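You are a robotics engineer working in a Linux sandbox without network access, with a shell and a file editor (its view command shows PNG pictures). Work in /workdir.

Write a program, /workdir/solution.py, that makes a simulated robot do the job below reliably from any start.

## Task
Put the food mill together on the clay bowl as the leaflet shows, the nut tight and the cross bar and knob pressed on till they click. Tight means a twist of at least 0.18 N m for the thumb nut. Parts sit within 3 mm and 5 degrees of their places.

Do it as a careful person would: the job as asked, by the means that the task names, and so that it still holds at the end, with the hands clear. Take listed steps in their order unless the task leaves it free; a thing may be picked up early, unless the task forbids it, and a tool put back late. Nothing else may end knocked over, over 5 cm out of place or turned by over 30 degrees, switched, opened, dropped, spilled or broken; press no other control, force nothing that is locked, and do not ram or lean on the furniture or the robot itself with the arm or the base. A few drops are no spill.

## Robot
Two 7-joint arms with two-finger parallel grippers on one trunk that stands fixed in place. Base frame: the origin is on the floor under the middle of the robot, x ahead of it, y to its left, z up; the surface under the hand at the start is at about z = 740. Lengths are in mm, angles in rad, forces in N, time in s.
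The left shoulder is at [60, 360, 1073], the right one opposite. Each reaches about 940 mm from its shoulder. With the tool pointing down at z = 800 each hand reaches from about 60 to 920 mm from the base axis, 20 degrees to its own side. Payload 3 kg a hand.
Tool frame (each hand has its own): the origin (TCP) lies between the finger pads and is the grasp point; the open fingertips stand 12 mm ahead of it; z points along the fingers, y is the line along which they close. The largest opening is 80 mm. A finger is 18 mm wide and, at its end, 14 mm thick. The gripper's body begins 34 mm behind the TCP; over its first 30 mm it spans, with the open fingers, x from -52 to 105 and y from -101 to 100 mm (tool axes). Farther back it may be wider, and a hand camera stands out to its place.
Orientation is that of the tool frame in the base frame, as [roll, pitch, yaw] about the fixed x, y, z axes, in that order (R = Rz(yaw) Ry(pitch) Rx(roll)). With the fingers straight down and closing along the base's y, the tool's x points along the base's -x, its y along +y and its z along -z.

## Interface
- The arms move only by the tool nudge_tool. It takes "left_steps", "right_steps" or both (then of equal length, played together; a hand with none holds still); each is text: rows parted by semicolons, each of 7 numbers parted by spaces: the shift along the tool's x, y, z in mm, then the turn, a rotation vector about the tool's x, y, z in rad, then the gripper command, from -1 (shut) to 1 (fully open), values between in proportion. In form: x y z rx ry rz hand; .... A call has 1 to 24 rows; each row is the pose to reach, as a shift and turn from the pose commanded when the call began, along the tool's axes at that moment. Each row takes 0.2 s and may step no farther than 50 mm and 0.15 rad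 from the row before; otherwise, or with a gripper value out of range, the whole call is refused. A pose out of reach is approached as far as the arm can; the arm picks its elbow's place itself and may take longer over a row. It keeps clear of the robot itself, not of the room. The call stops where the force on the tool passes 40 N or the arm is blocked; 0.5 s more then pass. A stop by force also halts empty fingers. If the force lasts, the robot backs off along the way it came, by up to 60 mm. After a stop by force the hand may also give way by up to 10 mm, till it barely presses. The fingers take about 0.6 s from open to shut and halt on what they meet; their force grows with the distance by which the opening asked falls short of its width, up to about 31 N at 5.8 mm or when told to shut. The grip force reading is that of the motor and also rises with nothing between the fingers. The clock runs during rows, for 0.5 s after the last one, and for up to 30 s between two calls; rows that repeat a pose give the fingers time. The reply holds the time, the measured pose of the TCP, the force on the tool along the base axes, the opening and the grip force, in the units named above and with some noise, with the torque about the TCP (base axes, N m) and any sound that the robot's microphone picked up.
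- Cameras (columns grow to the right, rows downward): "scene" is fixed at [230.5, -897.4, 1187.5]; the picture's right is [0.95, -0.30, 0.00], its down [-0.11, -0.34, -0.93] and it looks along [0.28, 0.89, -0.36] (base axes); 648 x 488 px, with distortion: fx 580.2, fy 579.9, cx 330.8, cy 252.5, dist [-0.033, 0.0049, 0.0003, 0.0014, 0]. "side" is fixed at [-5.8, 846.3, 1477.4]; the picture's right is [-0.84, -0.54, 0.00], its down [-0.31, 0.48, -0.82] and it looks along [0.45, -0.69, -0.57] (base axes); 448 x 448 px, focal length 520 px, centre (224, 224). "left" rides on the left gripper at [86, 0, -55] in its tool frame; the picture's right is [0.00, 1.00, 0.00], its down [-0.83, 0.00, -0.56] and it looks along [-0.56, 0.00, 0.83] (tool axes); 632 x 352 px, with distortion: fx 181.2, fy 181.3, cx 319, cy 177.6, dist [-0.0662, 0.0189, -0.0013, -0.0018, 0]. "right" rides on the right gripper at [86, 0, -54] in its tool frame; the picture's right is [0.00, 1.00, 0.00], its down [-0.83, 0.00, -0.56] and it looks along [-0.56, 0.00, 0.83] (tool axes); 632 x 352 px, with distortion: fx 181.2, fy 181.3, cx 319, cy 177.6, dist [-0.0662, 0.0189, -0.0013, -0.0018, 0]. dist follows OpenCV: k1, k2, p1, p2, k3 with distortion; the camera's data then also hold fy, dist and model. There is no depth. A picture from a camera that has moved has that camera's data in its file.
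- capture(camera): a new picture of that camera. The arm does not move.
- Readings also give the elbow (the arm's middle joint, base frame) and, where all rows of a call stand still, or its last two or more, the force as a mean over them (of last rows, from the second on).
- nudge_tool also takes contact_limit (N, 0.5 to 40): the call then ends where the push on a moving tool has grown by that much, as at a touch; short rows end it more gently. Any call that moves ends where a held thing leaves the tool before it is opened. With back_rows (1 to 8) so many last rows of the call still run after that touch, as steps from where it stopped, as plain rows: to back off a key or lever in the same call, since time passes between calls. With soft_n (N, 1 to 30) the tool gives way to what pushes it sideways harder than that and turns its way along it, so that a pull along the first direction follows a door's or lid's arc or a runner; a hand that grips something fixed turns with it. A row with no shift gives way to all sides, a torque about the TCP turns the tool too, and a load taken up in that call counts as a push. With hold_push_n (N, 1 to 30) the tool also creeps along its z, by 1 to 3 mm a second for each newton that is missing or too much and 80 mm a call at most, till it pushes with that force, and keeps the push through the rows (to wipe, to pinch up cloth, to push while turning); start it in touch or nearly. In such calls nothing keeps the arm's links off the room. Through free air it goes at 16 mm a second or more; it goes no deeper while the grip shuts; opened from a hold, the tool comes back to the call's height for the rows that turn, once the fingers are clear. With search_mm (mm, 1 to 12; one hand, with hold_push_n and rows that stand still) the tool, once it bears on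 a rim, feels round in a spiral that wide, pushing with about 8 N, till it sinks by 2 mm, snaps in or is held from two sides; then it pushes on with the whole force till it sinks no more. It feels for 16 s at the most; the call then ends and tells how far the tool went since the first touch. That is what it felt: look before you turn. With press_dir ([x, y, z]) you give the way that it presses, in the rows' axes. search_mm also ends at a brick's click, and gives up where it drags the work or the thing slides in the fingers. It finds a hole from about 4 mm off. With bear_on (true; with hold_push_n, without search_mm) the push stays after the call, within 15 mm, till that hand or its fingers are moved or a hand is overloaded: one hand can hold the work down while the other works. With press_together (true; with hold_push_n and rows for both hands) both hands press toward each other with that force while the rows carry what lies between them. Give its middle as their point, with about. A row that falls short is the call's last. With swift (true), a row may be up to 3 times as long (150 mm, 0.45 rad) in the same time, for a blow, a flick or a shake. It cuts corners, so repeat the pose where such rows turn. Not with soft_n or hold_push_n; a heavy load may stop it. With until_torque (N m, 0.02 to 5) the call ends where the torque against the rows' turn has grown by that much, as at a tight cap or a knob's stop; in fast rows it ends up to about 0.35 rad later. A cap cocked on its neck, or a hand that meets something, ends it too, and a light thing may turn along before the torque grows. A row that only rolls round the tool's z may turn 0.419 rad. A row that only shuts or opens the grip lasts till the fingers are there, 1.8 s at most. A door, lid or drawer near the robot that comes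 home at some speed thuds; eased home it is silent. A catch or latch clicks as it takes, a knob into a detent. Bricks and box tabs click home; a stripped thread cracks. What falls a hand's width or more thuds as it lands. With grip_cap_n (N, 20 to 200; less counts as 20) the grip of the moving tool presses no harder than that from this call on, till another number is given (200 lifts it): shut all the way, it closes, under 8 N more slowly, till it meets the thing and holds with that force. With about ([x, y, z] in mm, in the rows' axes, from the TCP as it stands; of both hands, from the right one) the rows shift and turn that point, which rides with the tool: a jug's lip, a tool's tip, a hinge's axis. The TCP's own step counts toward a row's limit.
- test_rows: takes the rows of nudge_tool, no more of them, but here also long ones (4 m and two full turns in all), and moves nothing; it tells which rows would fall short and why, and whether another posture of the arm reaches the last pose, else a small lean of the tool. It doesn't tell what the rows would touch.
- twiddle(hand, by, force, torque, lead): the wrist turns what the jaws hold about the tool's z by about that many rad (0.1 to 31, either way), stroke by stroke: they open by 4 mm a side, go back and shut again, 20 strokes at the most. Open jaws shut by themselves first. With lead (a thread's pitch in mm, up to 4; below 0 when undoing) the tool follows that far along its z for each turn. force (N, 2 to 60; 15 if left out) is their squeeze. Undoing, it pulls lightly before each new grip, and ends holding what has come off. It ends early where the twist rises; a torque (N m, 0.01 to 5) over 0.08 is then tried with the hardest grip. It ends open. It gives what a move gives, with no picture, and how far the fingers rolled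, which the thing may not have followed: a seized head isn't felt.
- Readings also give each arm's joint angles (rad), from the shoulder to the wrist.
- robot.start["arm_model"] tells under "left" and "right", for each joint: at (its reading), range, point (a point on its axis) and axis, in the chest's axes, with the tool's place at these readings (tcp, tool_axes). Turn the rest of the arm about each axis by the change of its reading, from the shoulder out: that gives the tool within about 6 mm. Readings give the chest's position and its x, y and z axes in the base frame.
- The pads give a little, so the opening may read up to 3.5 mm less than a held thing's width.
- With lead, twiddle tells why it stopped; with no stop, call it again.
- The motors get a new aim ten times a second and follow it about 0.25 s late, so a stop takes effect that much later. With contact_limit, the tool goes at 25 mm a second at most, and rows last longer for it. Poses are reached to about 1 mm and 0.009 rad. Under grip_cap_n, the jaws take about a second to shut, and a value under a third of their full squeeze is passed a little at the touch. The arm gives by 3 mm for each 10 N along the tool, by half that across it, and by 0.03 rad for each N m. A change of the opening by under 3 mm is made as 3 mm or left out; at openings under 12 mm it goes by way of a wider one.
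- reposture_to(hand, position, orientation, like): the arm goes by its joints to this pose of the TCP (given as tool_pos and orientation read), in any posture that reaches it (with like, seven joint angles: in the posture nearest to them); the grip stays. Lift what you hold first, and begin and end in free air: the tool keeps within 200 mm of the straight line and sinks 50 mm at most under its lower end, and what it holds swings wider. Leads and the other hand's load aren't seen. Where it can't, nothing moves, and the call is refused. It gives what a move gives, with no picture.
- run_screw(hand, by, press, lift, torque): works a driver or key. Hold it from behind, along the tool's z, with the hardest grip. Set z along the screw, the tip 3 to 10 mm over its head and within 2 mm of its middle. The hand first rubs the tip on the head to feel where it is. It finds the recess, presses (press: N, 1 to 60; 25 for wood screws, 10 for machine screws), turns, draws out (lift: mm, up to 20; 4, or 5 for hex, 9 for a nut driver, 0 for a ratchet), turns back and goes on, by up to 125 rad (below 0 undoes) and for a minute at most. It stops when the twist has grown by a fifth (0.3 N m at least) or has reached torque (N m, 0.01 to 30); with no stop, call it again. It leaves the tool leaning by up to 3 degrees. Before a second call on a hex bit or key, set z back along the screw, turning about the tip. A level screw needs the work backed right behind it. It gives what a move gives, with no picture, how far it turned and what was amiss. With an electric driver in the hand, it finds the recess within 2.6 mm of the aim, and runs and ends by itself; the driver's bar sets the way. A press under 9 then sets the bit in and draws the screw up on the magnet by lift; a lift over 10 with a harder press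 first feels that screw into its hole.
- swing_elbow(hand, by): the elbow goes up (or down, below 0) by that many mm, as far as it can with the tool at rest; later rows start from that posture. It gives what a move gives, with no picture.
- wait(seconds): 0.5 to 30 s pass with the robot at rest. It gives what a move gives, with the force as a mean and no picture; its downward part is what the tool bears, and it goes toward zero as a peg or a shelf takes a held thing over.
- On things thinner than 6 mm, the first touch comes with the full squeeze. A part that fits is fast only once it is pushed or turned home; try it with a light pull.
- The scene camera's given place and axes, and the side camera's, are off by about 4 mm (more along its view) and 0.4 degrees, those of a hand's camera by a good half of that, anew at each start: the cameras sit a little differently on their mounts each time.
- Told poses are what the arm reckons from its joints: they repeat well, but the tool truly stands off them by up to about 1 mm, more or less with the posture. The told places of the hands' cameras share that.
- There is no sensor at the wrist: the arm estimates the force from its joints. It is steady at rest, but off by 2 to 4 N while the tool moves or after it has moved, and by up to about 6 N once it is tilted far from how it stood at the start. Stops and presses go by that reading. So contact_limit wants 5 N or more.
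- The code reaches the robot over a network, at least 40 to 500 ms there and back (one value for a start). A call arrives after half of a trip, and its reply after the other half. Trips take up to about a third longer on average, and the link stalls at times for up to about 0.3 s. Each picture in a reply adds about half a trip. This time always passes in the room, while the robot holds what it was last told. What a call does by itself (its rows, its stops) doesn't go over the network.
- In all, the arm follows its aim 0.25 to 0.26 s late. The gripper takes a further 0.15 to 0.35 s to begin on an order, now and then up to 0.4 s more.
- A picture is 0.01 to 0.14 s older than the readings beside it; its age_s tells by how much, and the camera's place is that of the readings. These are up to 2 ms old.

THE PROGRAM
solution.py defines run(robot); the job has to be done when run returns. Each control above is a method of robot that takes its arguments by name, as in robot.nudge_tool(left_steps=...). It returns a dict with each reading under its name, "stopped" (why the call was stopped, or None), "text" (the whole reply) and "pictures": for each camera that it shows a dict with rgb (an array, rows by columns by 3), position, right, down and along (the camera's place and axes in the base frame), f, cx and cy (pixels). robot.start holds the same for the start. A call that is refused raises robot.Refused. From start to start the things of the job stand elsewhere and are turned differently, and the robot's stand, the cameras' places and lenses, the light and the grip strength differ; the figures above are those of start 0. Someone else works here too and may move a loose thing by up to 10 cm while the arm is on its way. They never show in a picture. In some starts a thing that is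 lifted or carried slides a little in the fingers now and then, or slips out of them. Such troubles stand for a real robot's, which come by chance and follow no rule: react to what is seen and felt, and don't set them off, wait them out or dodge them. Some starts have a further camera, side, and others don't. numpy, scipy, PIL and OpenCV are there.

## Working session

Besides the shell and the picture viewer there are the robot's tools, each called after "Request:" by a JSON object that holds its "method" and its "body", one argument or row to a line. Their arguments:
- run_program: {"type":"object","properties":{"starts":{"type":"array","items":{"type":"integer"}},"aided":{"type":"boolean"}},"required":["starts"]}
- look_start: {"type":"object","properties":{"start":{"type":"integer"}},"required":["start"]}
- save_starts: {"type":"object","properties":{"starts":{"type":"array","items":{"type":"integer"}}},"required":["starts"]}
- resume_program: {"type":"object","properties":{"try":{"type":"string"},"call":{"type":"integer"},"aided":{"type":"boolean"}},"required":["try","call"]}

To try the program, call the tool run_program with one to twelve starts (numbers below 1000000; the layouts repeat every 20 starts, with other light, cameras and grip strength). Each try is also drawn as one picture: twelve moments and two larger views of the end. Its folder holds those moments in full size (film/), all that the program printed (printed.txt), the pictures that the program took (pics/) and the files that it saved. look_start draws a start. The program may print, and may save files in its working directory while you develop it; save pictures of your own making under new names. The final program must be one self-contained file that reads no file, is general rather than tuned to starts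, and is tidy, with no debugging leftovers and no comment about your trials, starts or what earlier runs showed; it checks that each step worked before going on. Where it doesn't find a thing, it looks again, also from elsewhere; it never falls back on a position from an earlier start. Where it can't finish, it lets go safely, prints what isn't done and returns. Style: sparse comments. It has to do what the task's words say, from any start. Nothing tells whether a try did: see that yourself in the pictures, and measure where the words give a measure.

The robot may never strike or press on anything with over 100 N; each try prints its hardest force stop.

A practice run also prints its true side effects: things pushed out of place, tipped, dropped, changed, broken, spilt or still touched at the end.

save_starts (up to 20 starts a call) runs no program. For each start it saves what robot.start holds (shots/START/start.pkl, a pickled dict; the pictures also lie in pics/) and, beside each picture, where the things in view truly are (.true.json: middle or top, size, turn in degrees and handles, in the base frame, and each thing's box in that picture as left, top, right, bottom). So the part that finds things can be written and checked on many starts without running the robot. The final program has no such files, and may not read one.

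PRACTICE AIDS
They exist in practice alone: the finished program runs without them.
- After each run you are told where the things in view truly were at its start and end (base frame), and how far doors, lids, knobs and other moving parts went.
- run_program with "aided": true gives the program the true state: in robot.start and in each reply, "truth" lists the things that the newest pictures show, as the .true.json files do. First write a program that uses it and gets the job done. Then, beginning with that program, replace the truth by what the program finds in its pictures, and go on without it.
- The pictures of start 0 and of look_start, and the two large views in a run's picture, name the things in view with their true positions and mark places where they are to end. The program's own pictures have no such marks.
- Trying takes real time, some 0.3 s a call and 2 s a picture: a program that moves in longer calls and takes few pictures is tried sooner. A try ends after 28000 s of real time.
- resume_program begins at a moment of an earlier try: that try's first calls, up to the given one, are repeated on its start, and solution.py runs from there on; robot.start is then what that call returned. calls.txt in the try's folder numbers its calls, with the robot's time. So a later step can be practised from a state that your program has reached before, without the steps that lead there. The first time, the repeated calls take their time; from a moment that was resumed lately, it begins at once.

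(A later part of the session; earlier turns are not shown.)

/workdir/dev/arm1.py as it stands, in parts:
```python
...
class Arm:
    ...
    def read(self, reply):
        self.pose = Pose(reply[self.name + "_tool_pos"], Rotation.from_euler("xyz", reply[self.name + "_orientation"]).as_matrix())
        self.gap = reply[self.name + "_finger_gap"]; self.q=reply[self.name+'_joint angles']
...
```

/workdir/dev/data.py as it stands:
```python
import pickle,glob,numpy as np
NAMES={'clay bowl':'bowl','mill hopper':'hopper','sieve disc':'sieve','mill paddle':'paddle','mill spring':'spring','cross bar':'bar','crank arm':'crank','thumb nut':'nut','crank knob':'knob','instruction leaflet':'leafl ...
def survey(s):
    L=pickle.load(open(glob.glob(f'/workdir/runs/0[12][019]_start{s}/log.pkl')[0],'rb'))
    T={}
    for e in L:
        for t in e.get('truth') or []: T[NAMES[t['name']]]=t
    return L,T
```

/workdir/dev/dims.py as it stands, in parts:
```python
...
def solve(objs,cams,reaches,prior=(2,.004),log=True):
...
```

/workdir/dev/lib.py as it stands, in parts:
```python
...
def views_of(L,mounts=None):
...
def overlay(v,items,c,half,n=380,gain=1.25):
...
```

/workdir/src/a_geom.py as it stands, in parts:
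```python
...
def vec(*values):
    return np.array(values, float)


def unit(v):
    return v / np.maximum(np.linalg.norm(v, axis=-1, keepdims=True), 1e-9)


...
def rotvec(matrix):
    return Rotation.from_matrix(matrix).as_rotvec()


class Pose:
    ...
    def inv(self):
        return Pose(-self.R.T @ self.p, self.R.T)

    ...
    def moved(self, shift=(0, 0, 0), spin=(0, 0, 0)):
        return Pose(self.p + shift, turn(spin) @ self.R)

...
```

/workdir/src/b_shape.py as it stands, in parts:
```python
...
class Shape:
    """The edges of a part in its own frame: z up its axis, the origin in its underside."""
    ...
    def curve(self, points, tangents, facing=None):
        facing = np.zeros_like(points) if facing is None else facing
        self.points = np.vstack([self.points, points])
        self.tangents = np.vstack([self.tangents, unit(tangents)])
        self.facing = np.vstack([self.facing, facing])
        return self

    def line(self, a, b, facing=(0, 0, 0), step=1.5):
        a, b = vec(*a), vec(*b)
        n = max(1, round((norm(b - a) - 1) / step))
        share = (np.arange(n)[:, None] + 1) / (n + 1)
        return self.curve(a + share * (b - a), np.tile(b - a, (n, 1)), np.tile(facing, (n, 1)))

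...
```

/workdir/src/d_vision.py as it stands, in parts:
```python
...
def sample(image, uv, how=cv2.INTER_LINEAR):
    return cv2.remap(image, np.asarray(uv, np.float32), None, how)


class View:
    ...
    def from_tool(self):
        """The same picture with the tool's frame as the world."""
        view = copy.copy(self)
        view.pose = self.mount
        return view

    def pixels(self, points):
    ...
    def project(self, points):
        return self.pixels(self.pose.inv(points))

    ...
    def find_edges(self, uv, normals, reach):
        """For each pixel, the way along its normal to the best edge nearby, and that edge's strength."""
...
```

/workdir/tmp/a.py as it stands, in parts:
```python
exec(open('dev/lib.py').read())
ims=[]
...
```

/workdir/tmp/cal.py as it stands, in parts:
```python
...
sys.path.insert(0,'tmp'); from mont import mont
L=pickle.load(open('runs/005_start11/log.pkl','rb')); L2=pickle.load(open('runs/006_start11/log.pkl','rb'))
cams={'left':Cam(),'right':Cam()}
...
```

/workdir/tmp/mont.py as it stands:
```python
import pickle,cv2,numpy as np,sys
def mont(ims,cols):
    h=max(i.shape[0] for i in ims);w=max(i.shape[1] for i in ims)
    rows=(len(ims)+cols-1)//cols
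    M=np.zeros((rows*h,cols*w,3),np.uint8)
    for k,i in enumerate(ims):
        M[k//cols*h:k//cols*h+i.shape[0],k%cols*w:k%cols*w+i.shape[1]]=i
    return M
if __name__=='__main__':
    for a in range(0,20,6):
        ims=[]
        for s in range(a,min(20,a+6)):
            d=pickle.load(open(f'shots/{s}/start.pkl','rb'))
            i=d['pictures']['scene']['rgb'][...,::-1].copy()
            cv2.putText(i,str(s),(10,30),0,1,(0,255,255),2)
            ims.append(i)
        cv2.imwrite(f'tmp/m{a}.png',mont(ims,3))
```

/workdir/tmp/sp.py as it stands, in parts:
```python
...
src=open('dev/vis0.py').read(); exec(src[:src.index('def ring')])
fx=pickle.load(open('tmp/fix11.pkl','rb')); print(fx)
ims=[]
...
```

View /workdir/tmp/a.png

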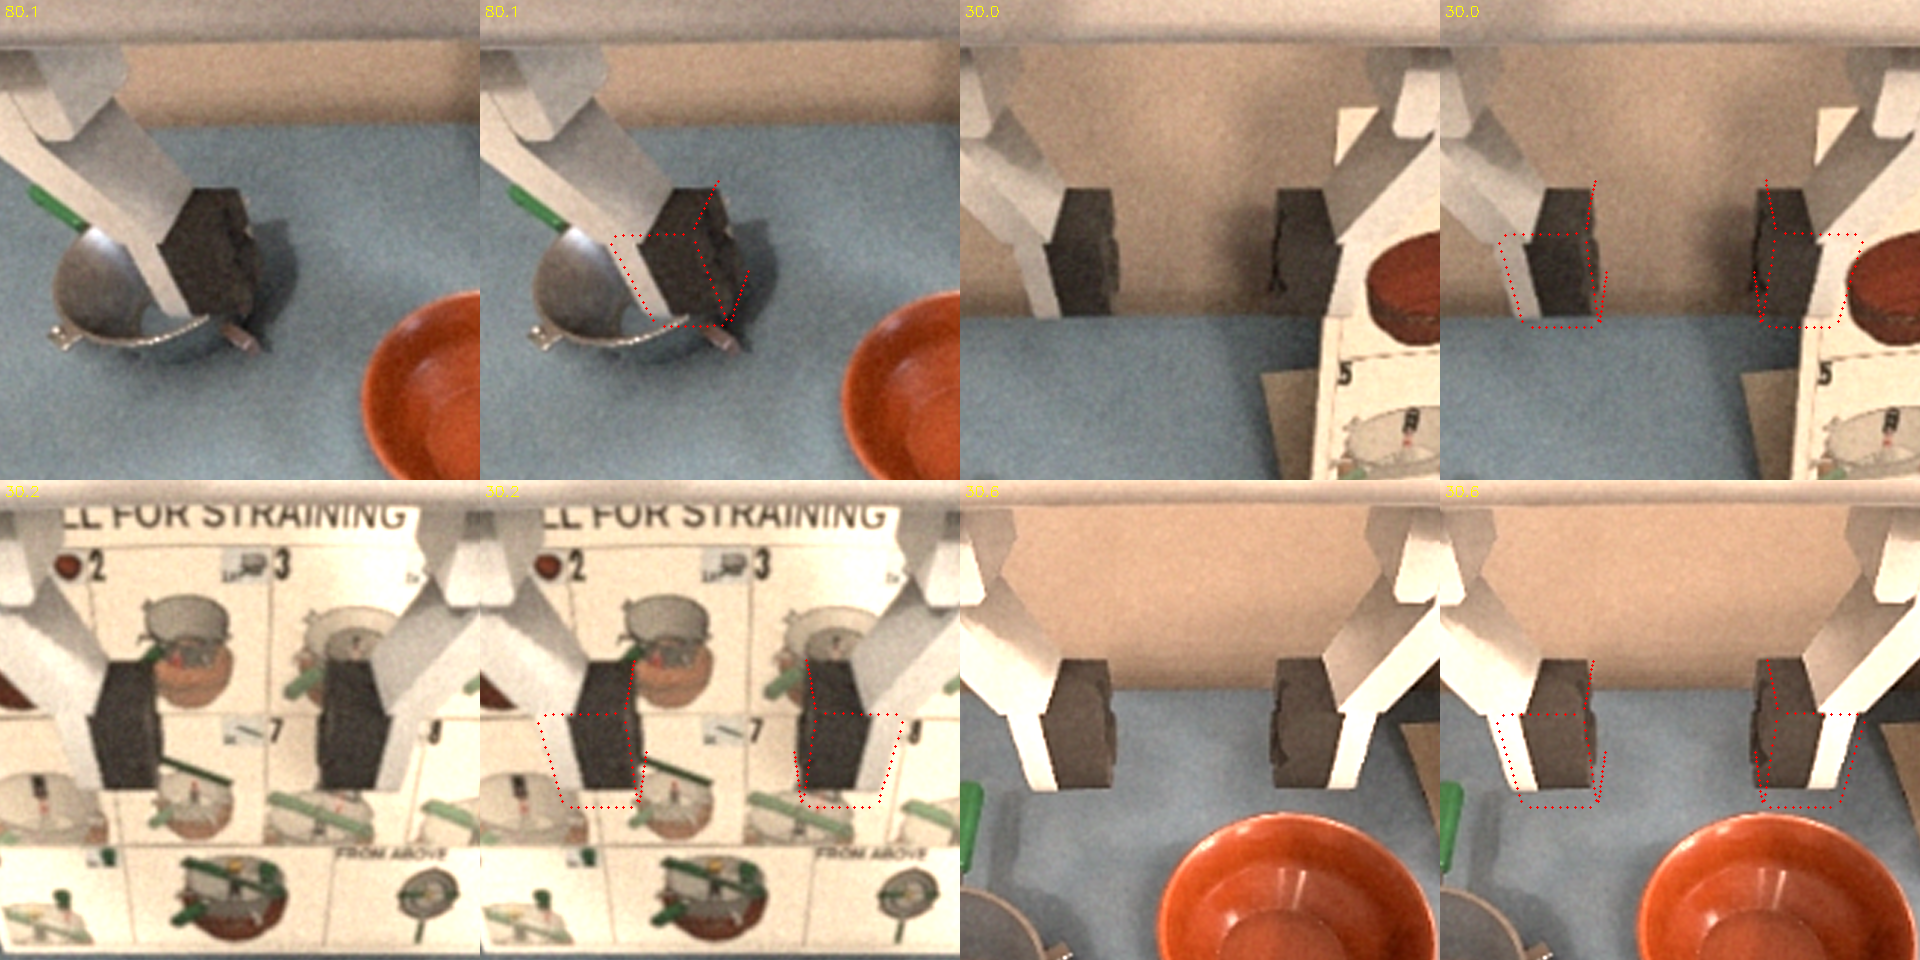

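```bash
cd /workdir && cat > tmp/fingfit.py <<'E'
exec(open('dev/lib.py').read())
def pads(gap,ya=10.6,yb=10.6,yc=10.6,zt=-7,ze=10.5,xf=-9,yo=14.5,yp=14,bz=-36):
    s=Shape()
    for k in (-1,1):
        y=lambda d:k*(gap/2+d)
        s.line((9,y(ya),-6),(9,y(yb),9.5))
        s.line((8,y(yc),zt),(-8,y(yc),zt))
        s.line((xf,y(2.5),zt),(xf,y(9),zt),step=1)
        s.line((9,y(2.5),ze),(9,y(12),ze),step=1)
    return s.line((20,-35,bz),(20,35,bz),step=4)
D=dict(ya=10.6,yb=10.6,yc=10.6,ze=10.5,xf=-9,bz=-36)
F=pickle.load(open('tmp/fix11.pkl','rb'))
groups=[]
for cam in ('left','right'):
    L=pickle.load(open('runs/005_start11/log.pkl','rb'))
    V=[v.from_tool() for v in views_of([e for e in L if e['cam']==cam][:24:4])]
    groups.append(dict(V=V,m=MOUNT@Pose(*F[cam]),m0=MOUNT@Pose(*F[cam]),prior=(.25,.001),name='11'+cam))
for s in range(20,40):
    L,T=survey(s); V=views_of(L)
    for cam in ('left','right'):
        W=[v.from_tool() for v in V if v.cam==cam][1:4]
        for w in W: w.colours=None; w.rgb=None
        groups.append(dict(V=W,m=MOUNT,m0=MOUNT,prior=(1.8,.003),name=f'{s}{cam}'))
for g in groups:
    for v in g['V']: v.clear=np.ones((352,632),np.float32)
for reach in (6,5,4,3,2,2,1.5,1.5):
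    n=len(D); N=n+6*len(groups); H=np.eye(N)*1e-3; G=np.zeros(N); res=[]
    for gi,g in enumerate(groups):
        idx=np.r_[0:n,n+6*gi:n+6*gi+6]; rr=[]
        for v in g['V']:
            sh=pads(v.gap,**D); v.pose=g['m']; uv=v.project(sh.points); t=unit(v.project(sh.points+.1*sh.tangents)-uv); nn=np.c_[t[:,1],-t[:,0]]
            off,w=v.find_edges(uv,nn,reach); w=w/(1+(off/(reach/4))**2); J=[]
            for k in D: J.append(((v.project(pads(v.gap,**{**D,k:D[k]+1e-4}).points)-uv)*nn).sum(1)/1e-4)
            for k in range(6):
                e=np.zeros(6); e[k]=1e-5; v.pose=g['m'].moved(e[:3],e[3:]); J.append(((v.project(sh.points)-uv)*nn).sum(1)/1e-5)
            J=np.array(J).T; H[np.ix_(idx,idx)]+=J.T@(J*w[:,None]); G[idx]+=J.T@(w*off); rr+=list(off[w>.1])
        W=np.repeat(1/np.square(g['prior']),3); x=np.r_[g['m'].p-g['m0'].p,rotvec(g['m'].R@g['m0'].R.T)]
        H[idx[n:],idx[n:]]+=W; G[idx[n:]]-=W*x; g['rms']=np.sqrt(np.mean(np.square(rr)))
    x=np.linalg.solve(H,G)
    for i,k in enumerate(D): D[k]+=x[i]
    for gi,g in enumerate(groups): e=x[n+6*gi:n+6*gi+6]; g['m']=g['m'].moved(e[:3],e[3:])
    print({k:round(float(v),2) for k,v in D.items()})
X=[]
for g in groups:
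    x=np.r_[g['m'].p-g['m0'].p,1000*rotvec(g['m'].R@g['m0'].R.T)]; tcp=g['m'].inv([0,0,0])-g['m0'].inv([0,0,0])
    X.append(np.r_[x,tcp]); 
    if len(X)<14: print(g['name'],x,tcp,round(g['rms'],2))
print(np.mean(X[2:],0),np.std(X[2:],0),max(g['rms'] for g in groups))
ims=[]
for g in groups[:8]:
    v=g['V'][1]; v.pose=g['m']
    if v.rgb is None: 
        s=int(g['name'][:2]); v.rgb=[u for u in views_of(survey(s)[0]) if u.cam==g['name'][2:]][2].rgb
    ims.append(overlay(v,[(pads(v.gap,**D),Pose())],(0,0,0) if v.gap<50 else (0,40,0),42,400,1.5))
cv2.imwrite('tmp/a.png',mont(ims,4))
E
python3 tmp/fingfit.py
```

```text
{'ya': 10.09, 'yb': 9.76, 'yc': 8.79, 'ze': 10.09, 'xf': -7.69, 'bz': -35.83}
{'ya': 9.79, 'yb': 9.53, 'yc': 8.28, 'ze': 9.37, 'xf': -7.42, 'bz': -36.21}
{'ya': 9.69, 'yb': 9.45, 'yc': 8.19, 'ze': 8.79, 'xf': -7.55, 'bz': -36.65}
{'ya': 9.63, 'yb': 9.39, 'yc': 8.03, 'ze': 8.69, 'xf': -7.38, 'bz': -36.8}
{'ya': 9.58, 'yb': 9.34, 'yc': 7.9, 'ze': 8.74, 'xf': -7.21, 'bz': -36.81}
{'ya': 9.57, 'yb': 9.34, 'yc': 7.85, 'ze': 8.77, 'xf': -7.13, 'bz': -36.8}
{'ya': 9.55, 'yb': 9.33, 'yc': 7.82, 'ze': 8.8, 'xf': -7.09, 'bz': -36.78}
{'ya': 9.54, 'yb': 9.33, 'yc': 7.81, 'ze': 8.8, 'xf': -7.09, 'bz': -36.77}
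11left [ 0.18 -0.03 -0.92  0.47 -0.11 -0.15] [ 0.04 -0.38  0.86] 0.23
11right [ 0.12  0.01 -0.71  0.68  0.07 -0.31] [-0.   -0.29  0.65] 0.24
20left [-0.69  1.37  1.93 -1.97  3.19  0.48] [-1.44  0.81 -2.11] 0.23
20right [-2.53 -1.19 -1.11  2.   -1.32 -0.04] [ 1.3  -2.84 -0.46] 0.45
21left [ 0.04  0.57  1.54  1.37  1.91 -1.68] [-0.64  1.07 -1.33] 0.24
21right [-1.73  1.3   3.29 -1.25  3.86  0.39] [-1.34  0.77 -3.85] 0.51
22left [ 0.48 -0.55 -0.53  0.7  -2.14  0.78] [ 0.65 -0.1   0.79] 0.5
22right [-0.01  0.53  2.56 -1.56  2.71  0.54] [-0.56  1.68 -2.23] 0.24
23left [-1.26  1.68 -0.15 -1.1  -0.63 -0.31] [-1.77 -1.18 -0.56] 0.36
23right [ 0.84  0.07 -1.85 -1.21 -4.1   0.12] [-0.12 -0.73  2.17] 0.53
24left [-3.98 -0.53  1.02  0.84  1.58 -0.63] [ 0.52 -2.58 -3.14] 0.18
24right [ 0.76 -0.2  -0.01  1.22 -0.13 -0.44] [0.23 0.62 0.44] 0.21
25left [-0.49 -0.07 -1.05 -0.58 -4.06  0.65] [ 0.09 -1.37  0.75] 0.26
[-0.73  0.07 -0.05 -0.27 -0.59  0.05 -0.08 -0.68 -0.35] [1.67 0.94 1.51 1.53 2.82 0.9  0.98 1.41 1.88] 0.6139227784667325
```

View /workdir/tmp/a.png

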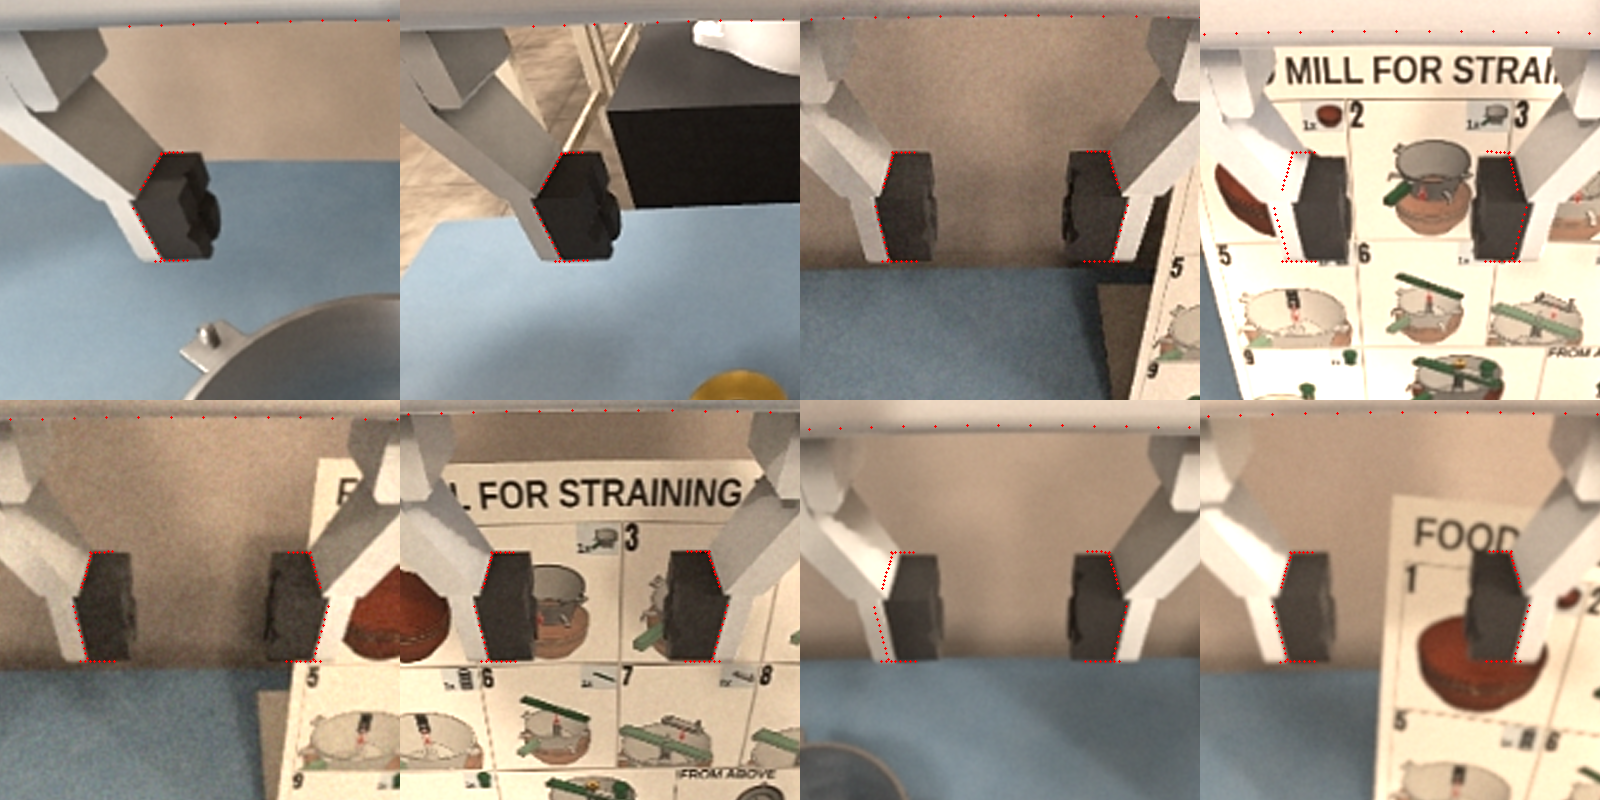

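```bash
cd /workdir && sed -i 's/if v.cam==cam\]\[1:4\]/if v.cam==cam and v.gap>79][1:5]/; s/D=dict(ya=10.6,yb=10.6,yc=10.6,ze=10.5,xf=-9,bz=-36)/D=dict(ya=9.5,yb=9.3,yc=7.9,yd=7.9,ze=8.8,xf=-7.1,bz=-36.8)/; s/yc=10.6,zt/yc=10.6,yd=8,zt/; s/(-8,y(yc),zt))/(-6,y(yd),zt))/; s/s.line((xf,y(2.5),zt),(xf,y(9),zt),step=1)/s.line((xf,y(1),zt),(xf,y(7.5),zt),step=1)/; s/y(2.5),ze),(9,y(12),ze)/y(1.5),ze),(9,y(9),ze)/; s/(9,y(yb),9.5)/(9,y(yb),8.5)/;s/(9,y(ya),-6)/(9,y(ya),-6.5)/' tmp/fingfit.py && sed -i "s/if u.cam==g\['name'\]\[2:\]\]\[2\].rgb/if u.cam==g['name'][2:] and u.gap>79][2].rgb/" tmp/fingfit.py && python3 tmp/fingfit.py
```

```text
{'ya': 9.52, 'yb': 9.27, 'yc': 7.22, 'yd': 7.25, 'ze': 9.24, 'xf': -6.41, 'bz': -36.67}
{'ya': 9.46, 'yb': 9.29, 'yc': 7.02, 'yd': 7.05, 'ze': 9.42, 'xf': -5.93, 'bz': -36.57}
{'ya': 9.48, 'yb': 9.34, 'yc': 6.87, 'yd': 6.86, 'ze': 9.65, 'xf': -5.48, 'bz': -36.39}
{'ya': 9.56, 'yb': 9.41, 'yc': 6.71, 'yd': 6.68, 'ze': 9.91, 'xf': -5.01, 'bz': -36.18}
{'ya': 9.55, 'yb': 9.4, 'yc': 6.79, 'yd': 6.73, 'ze': 9.84, 'xf': -5.13, 'bz': -36.21}
{'ya': 9.58, 'yb': 9.43, 'yc': 6.76, 'yd': 6.69, 'ze': 9.91, 'xf': -5.02, 'bz': -36.12}
{'ya': 9.56, 'yb': 9.41, 'yc': 6.84, 'yd': 6.77, 'ze': 9.81, 'xf': -5.19, 'bz': -36.16}
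{'ya': 9.57, 'yb': 9.41, 'yc': 6.84, 'yd': 6.78, 'ze': 9.81, 'xf': -5.2, 'bz': -36.12}
11left [ 0.21 -0.04  0.08  0.43  0.12 -0.22] [0.05 0.23 0.05] 0.22
11right [ 0.11  0.01  0.19  0.42  0.94 -0.28] [-0.01  0.28 -0.13] 0.26
20left [-0.87  1.33  2.44 -2.23  7.33  0.33] [-1.42  1.33 -2.81] 0.32
20right [ 1.3   0.88 -1.9   7.22 -5.57 -5.37] [-0.94 -0.54  2.53] 0.53
21left [-0.26  0.58  1.99  1.54  7.13 -1.86] [-0.66  1.56 -2.08] 0.28
21right [ 2.64 -1.33  1.33 -0.53  1.52  1.64] [1.45 3.07 0.32] 0.56
22left [ 2.46  0.43 -0.61 -1.79 -4.9   0.23] [-0.51  1.22  2.1 ] 0.27
22right [-0.22  0.5   2.98 -1.56  7.85  0.32] [-0.55  2.2  -2.92] 0.33
23left [ 2.44 -0.7  -1.55  0.1  -3.16 -0.18] [0.69 0.84 2.79] 0.29
23right [ 0.9   0.08 -1.85  0.54 -3.32 -0.82] [-0.12 -0.61  2.17] 0.23
24left [-4.2  -0.44  1.52  1.51  6.47 -0.33] [ 0.49 -2.04 -3.87] 0.28
24right [ 0.5  -0.14  0.47  1.67  4.86 -0.27] [ 0.21  1.13 -0.31] 0.25
25left [-0.52 -0.08 -0.16 -0.94 -2.85  1.01] [ 0.11 -0.79 -0.04] 0.27
[ 0.02 -0.03  0.34  0.21 -0.07 -0.12  0.03  0.2  -0.27] [1.93 0.97 1.34 2.03 5.7  1.48 1.   1.52 2.01] 0.5596694044436066
```

View /workdir/tmp/a.png

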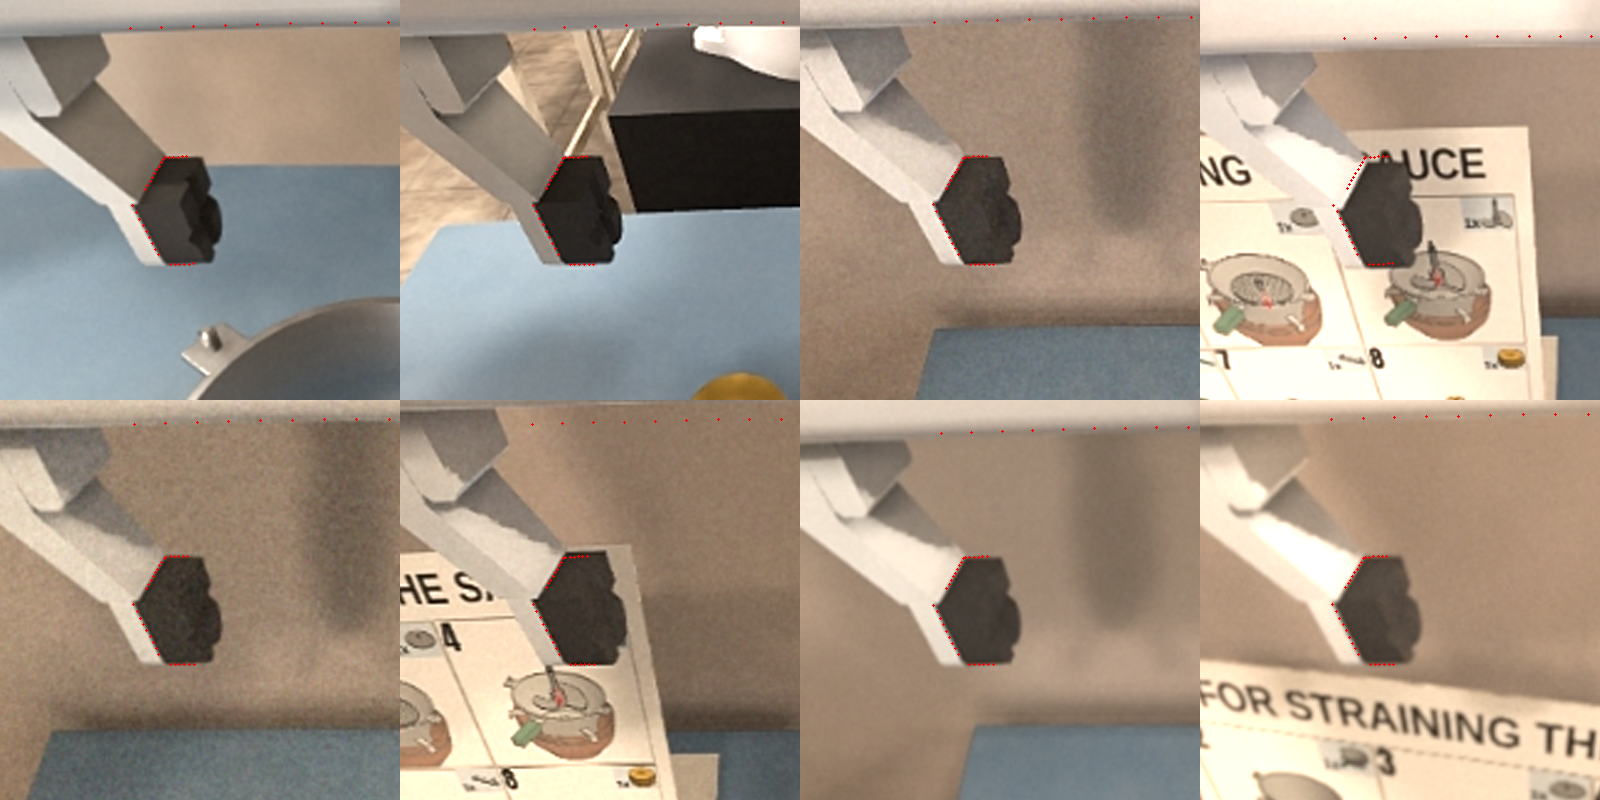

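```bash
cd /workdir && cat > tmp/fingfit.py <<'E'
exec(open('dev/lib.py').read())
def outline(ya=49.6,yb=49.4,yc=49.4,zt=-8.8,ze=9.8,xf=-8.75):
    # (start,end,outward)
    return [((8.75,ya,zt+1),(8.75,yb,ze-1),(0,1,0)),((7.5,yc,zt),(xf+1,yc,zt),(0,1,0)),((xf,43,zt),(xf,48.5,zt),(-1,0,0)),((8.75,42,ze),(8.75,48.5,ze),(0,0,1))]
def pts(**k):
    P=[];O=[]
    for a,b,o in outline(**k):
        for s in (1,-1):
            P.append(np.linspace(a,b,8)*(1,s,1)); O.append(np.tile(vec(*o)*(1,s,1),(8,1)))
    return np.vstack(P),np.vstack(O)
def calib(V,P,O,mount):
    grey=np.mean([cv2.GaussianBlur(v.rgb.mean(2),(0,0),.6) for v in V],0); v=V[0]
    shift=np.zeros(3); cube=np.mgrid[-6:7,-6:7,-6:7].reshape(3,-1).T
    for step in (1,.2,.05):
        g=shift+step*cube
        out,inn=(sample(grey,v.pixels(mount.inv(P+k*O-g[:,None])),cv2.INTER_CUBIC) for k in (.5,-.5))
        sc=np.sqrt(np.maximum(out-inn,0)).mean(1); shift=g[sc.argmax()]
    return shift,sc.max()
F=pickle.load(open('tmp/fix11.pkl','rb'))
groups=[]
for cam in ('left','right'):
    L=pickle.load(open('runs/005_start11/log.pkl','rb'))
    V=[v.from_tool() for v in views_of([e for e in L if e['cam']==cam][:24:4])]
    groups.append(dict(V=V,m0=MOUNT@Pose(*F[cam]),name='11'+cam))
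for s in range(20,40):
    L,T=survey(s); V=views_of(L)
    for cam in ('left','right'):
        W=[v.from_tool() for v in V if v.cam==cam and v.gap>79]
        for w in W: w.colours=None
        groups.append(dict(V=W,m0=MOUNT,name=f'{s}{cam}'))
D=dict(ya=49.6,yb=49.4,yc=49.4,zt=-8.8,ze=9.8,xf=-8.75)
for it in range(3):
    P,O=pts(**D); R=[];X=[]
    for g in groups:
        sh,sc=calib(g['V'],P,O,g['m0']); g['m']=g['m0'].moved(sh); X.append(np.r_[sh,sc])
        v=g['V'][0]; grey=np.mean([cv2.GaussianBlur(v.rgb.mean(2),(0,0),.6) for v in g['V']],0)
        ds=np.arange(-2,2,.05)[:,None,None]
        out,inn=(sample(grey,v.pixels(g['m'].inv(P+(k+ds)*O)),cv2.INTER_CUBIC) for k in (.5,-.5))
        R.append(ds.ravel()[(out-inn).argmax(0)])
    R=np.median(R,0).reshape(4,2,8); X=np.array(X)
    print(R.mean(1)); print(X[:2],X[2:].mean(0),X[2:].std(0),X[:,3].min())
    D['ya']+=R[0,:,:4].mean(); D['yb']+=R[0,:,4:].mean(); D['yc']+=R[1].mean(); D['zt']-=R[2].mean()*.5; D['ze']+=R[3].mean(); print(D)
print(X[2:14])
ims=[]
for g in groups[:12]:
    v=g['V'][1]; v.pose=g['m']; v.clear=np.ones_like(v.clear)
    ims.append(overlay(v,[(Shape().curve(P,O),Pose())],(0,40,0),30,300,1.5))
cv2.imwrite('tmp/a.png',mont(ims,6))
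E
python3 tmp/fingfit.py
```

```text
[[ 0.25  0.25  0.28  0.28  0.33  0.3   0.21  0.  ]
 [-0.3  -0.37 -0.37 -0.37 -0.37 -0.41 -0.35 -0.35]
 [ 0.36  0.4   0.46  0.44  0.46  0.48  0.53  0.68]
 [-0.19 -0.07 -0.09 -0.07 -0.02 -0.09 -0.11 -0.15]]
[[ 0.55 -0.05 -3.9   4.44]
 [ 0.65  0.   -3.75  4.81]] [ 0.39  0.42 -3.43  4.78] [1.77 1.23 2.23 0.52] 3.2295966148376465
{'ya': np.float64(49.862500000000004), 'yb': np.float64(49.609375), 'yc': np.float64(49.0359375), 'zt': np.float64(-9.037500000000001), 'ze': np.float64(9.700000000000003), 'xf': -8.75}
[[ 0.05  0.1   0.13  0.1   0.15  0.15  0.08 -0.01]
 [-0.04 -0.14 -0.12 -0.12 -0.12 -0.16 -0.12 -0.07]
 [ 0.06  0.09  0.18  0.19  0.2   0.19  0.23  0.43]
 [-0.22 -0.29 -0.16 -0.22 -0.04 -0.4  -0.54 -0.25]]
[[ 0.65  0.   -4.05  4.8 ]
 [ 0.65 -0.05 -3.8   5.27]] [ 0.52  0.41 -3.67  5.07] [1.77 1.24 2.   0.64] 3.2168023586273193
{'ya': np.float64(49.956250000000004), 'yb': np.float64(49.7), 'yc': np.float64(48.92187500000001), 'zt': np.float64(-9.134375000000002), 'ze': np.float64(9.434375000000005), 'xf': -8.75}
[[-0.05  0.01  0.03  0.05  0.06  0.05  0.04 -0.01]
 [ 0.05 -0.07 -0.06 -0.05 -0.05 -0.05 -0.02  0.03]
 [ 0.01  0.01  0.05  0.09  0.09  0.11  0.15  0.38]
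 [-0.7  -0.85 -1.52 -1.35 -1.98 -2.   -2.   -2.  ]]
[[ 0.65 -0.05 -4.1   4.87]
 [ 0.7  -0.05 -3.9   5.39]] [ 0.55  0.41 -3.7   5.08] [1.8  1.23 1.96 0.69] 3.2320194244384766
{'ya': np.float64(49.965625), 'yb': np.float64(49.73437500000001), 'yc': np.float64(48.892187500000006), 'zt': np.float64(-9.189843750000003), 'ze': np.float64(7.884375000000005), 'xf': -8.75}
[[ 0.    1.5  -0.95  5.27]
 [ 1.4   1.15 -4.15  4.97]
 [ 0.5   0.65 -1.45  4.75]
 [-1.05  1.45  0.6   5.46]
 [ 2.65  0.55 -5.4   4.62]
 [ 0.5   0.6  -0.35  4.92]
 [ 2.75 -0.7  -6.2   5.19]
 [ 1.15  0.1  -6.6   4.83]
 [-3.4  -0.5  -2.1   4.44]
 [ 1.35 -0.25 -3.4   5.23]
 [-0.4  -0.05 -4.7   4.38]
 [-2.15  0.3  -2.    5.52]]
```

View /workdir/tmp/a.png

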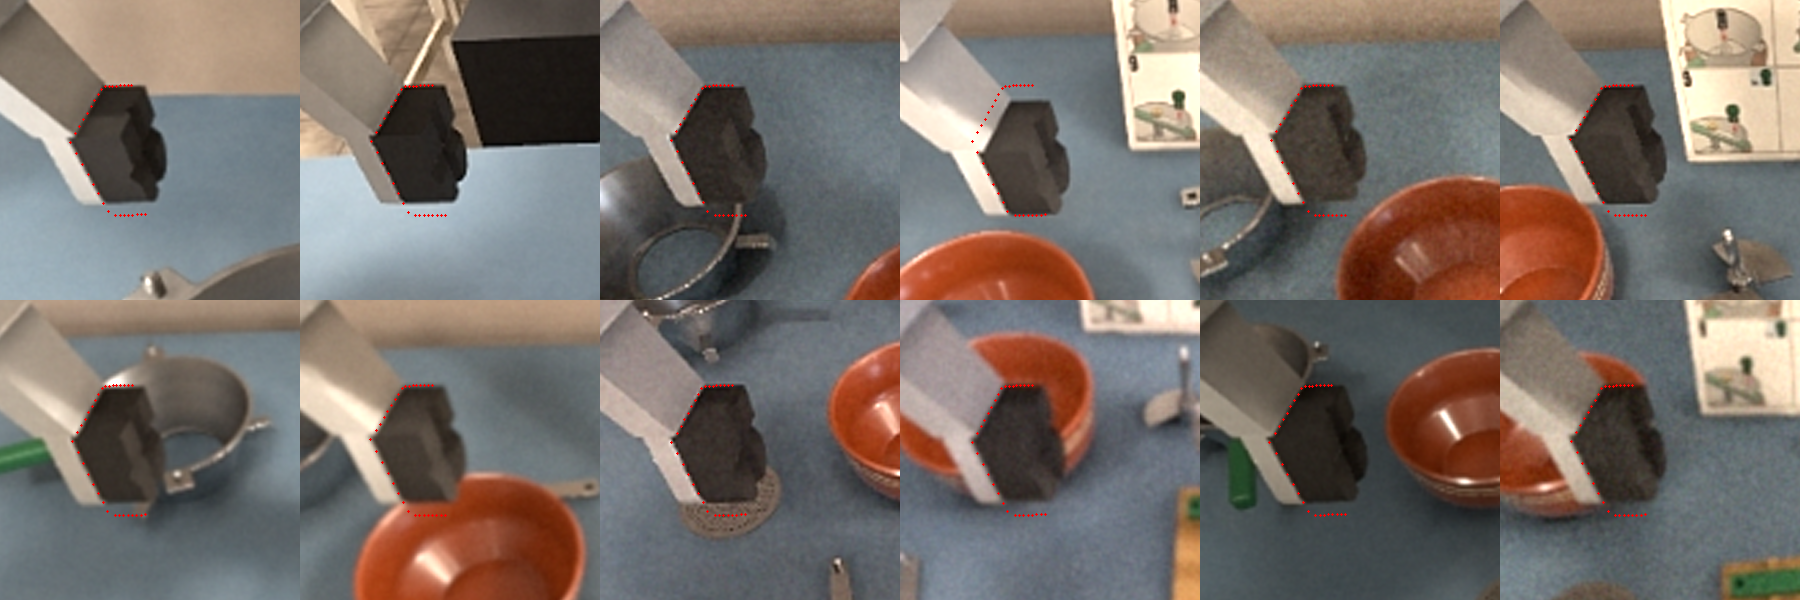

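```bash
cd /workdir && sed -i 's/^D=dict(ya=49.6.*/D=dict(ya=49.9,yb=49.7,yc=48.9,zt=-5.3,ze=9.9,xf=-8.75)/' tmp/fingfit.py && python3 tmp/fingfit.py | tail -27
```

```text
{'ya': np.float64(49.89375), 'yb': np.float64(49.753125000000004), 'yc': np.float64(48.8546875), 'zt': np.float64(-5.353125), 'ze': np.float64(9.925000000000002), 'xf': -8.75}
[[ 0.    0.01  0.04  0.05  0.05  0.05  0.05  0.  ]
 [ 0.08 -0.02 -0.02 -0.02 -0.02 -0.02 -0.01  0.05]
 [-0.04 -0.05 -0.02  0.01  0.03  0.06  0.1   0.36]
 [-0.09 -0.06 -0.01 -0.01  0.    0.04  0.05  0.03]]
[[ 0.55 -0.05 -0.25  6.5 ]
 [ 0.55  0.   -0.05  7.13]] [ 0.5   0.41 -0.46  6.93] [1.8  1.23 2.59 0.88] 5.130939960479736
{'ya': np.float64(49.918749999999996), 'yb': np.float64(49.790625000000006), 'yc': np.float64(48.853125), 'zt': np.float64(-5.381250000000001), 'ze': np.float64(9.917187500000004), 'xf': -8.75}
[[ 0.    0.04  0.03  0.03  0.04  0.    0.03  0.  ]
 [ 0.08 -0.01  0.03  0.    0.   -0.02  0.    0.03]
 [-0.02 -0.07 -0.01  0.03  0.04  0.06  0.08  0.33]
 [-0.09 -0.06  0.    0.    0.    0.01  0.04  0.03]]
[[ 0.6   0.   -0.3   6.5 ]
 [ 0.55  0.   -0.05  7.13]] [ 0.54  0.4  -0.5   6.93] [1.8  1.23 2.6  0.88] 5.130402088165283
{'ya': np.float64(49.940625), 'yb': np.float64(49.806250000000006), 'yc': np.float64(48.8640625), 'zt': np.float64(-5.407031250000002), 'ze': np.float64(9.907812500000006), 'xf': -8.75}
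[[-0.2   1.5   2.85  6.79]
 [ 1.5   1.1  -3.75  8.03]
 [ 0.45  0.7   2.3   6.12]
 [-1.1   1.4   4.4   7.38]
 [ 2.55  0.55 -1.6   6.16]
 [ 0.5   0.6   3.45  6.74]
 [ 2.65 -0.7  -2.4   6.8 ]
 [ 1.2   0.15 -2.75  6.25]
 [-3.4  -0.5   1.65  5.53]
 [ 1.45 -0.25  0.4   6.7 ]
 [-0.35 -0.1  -0.9   5.61]
 [-2.1   0.35  1.8   7.26]]
```

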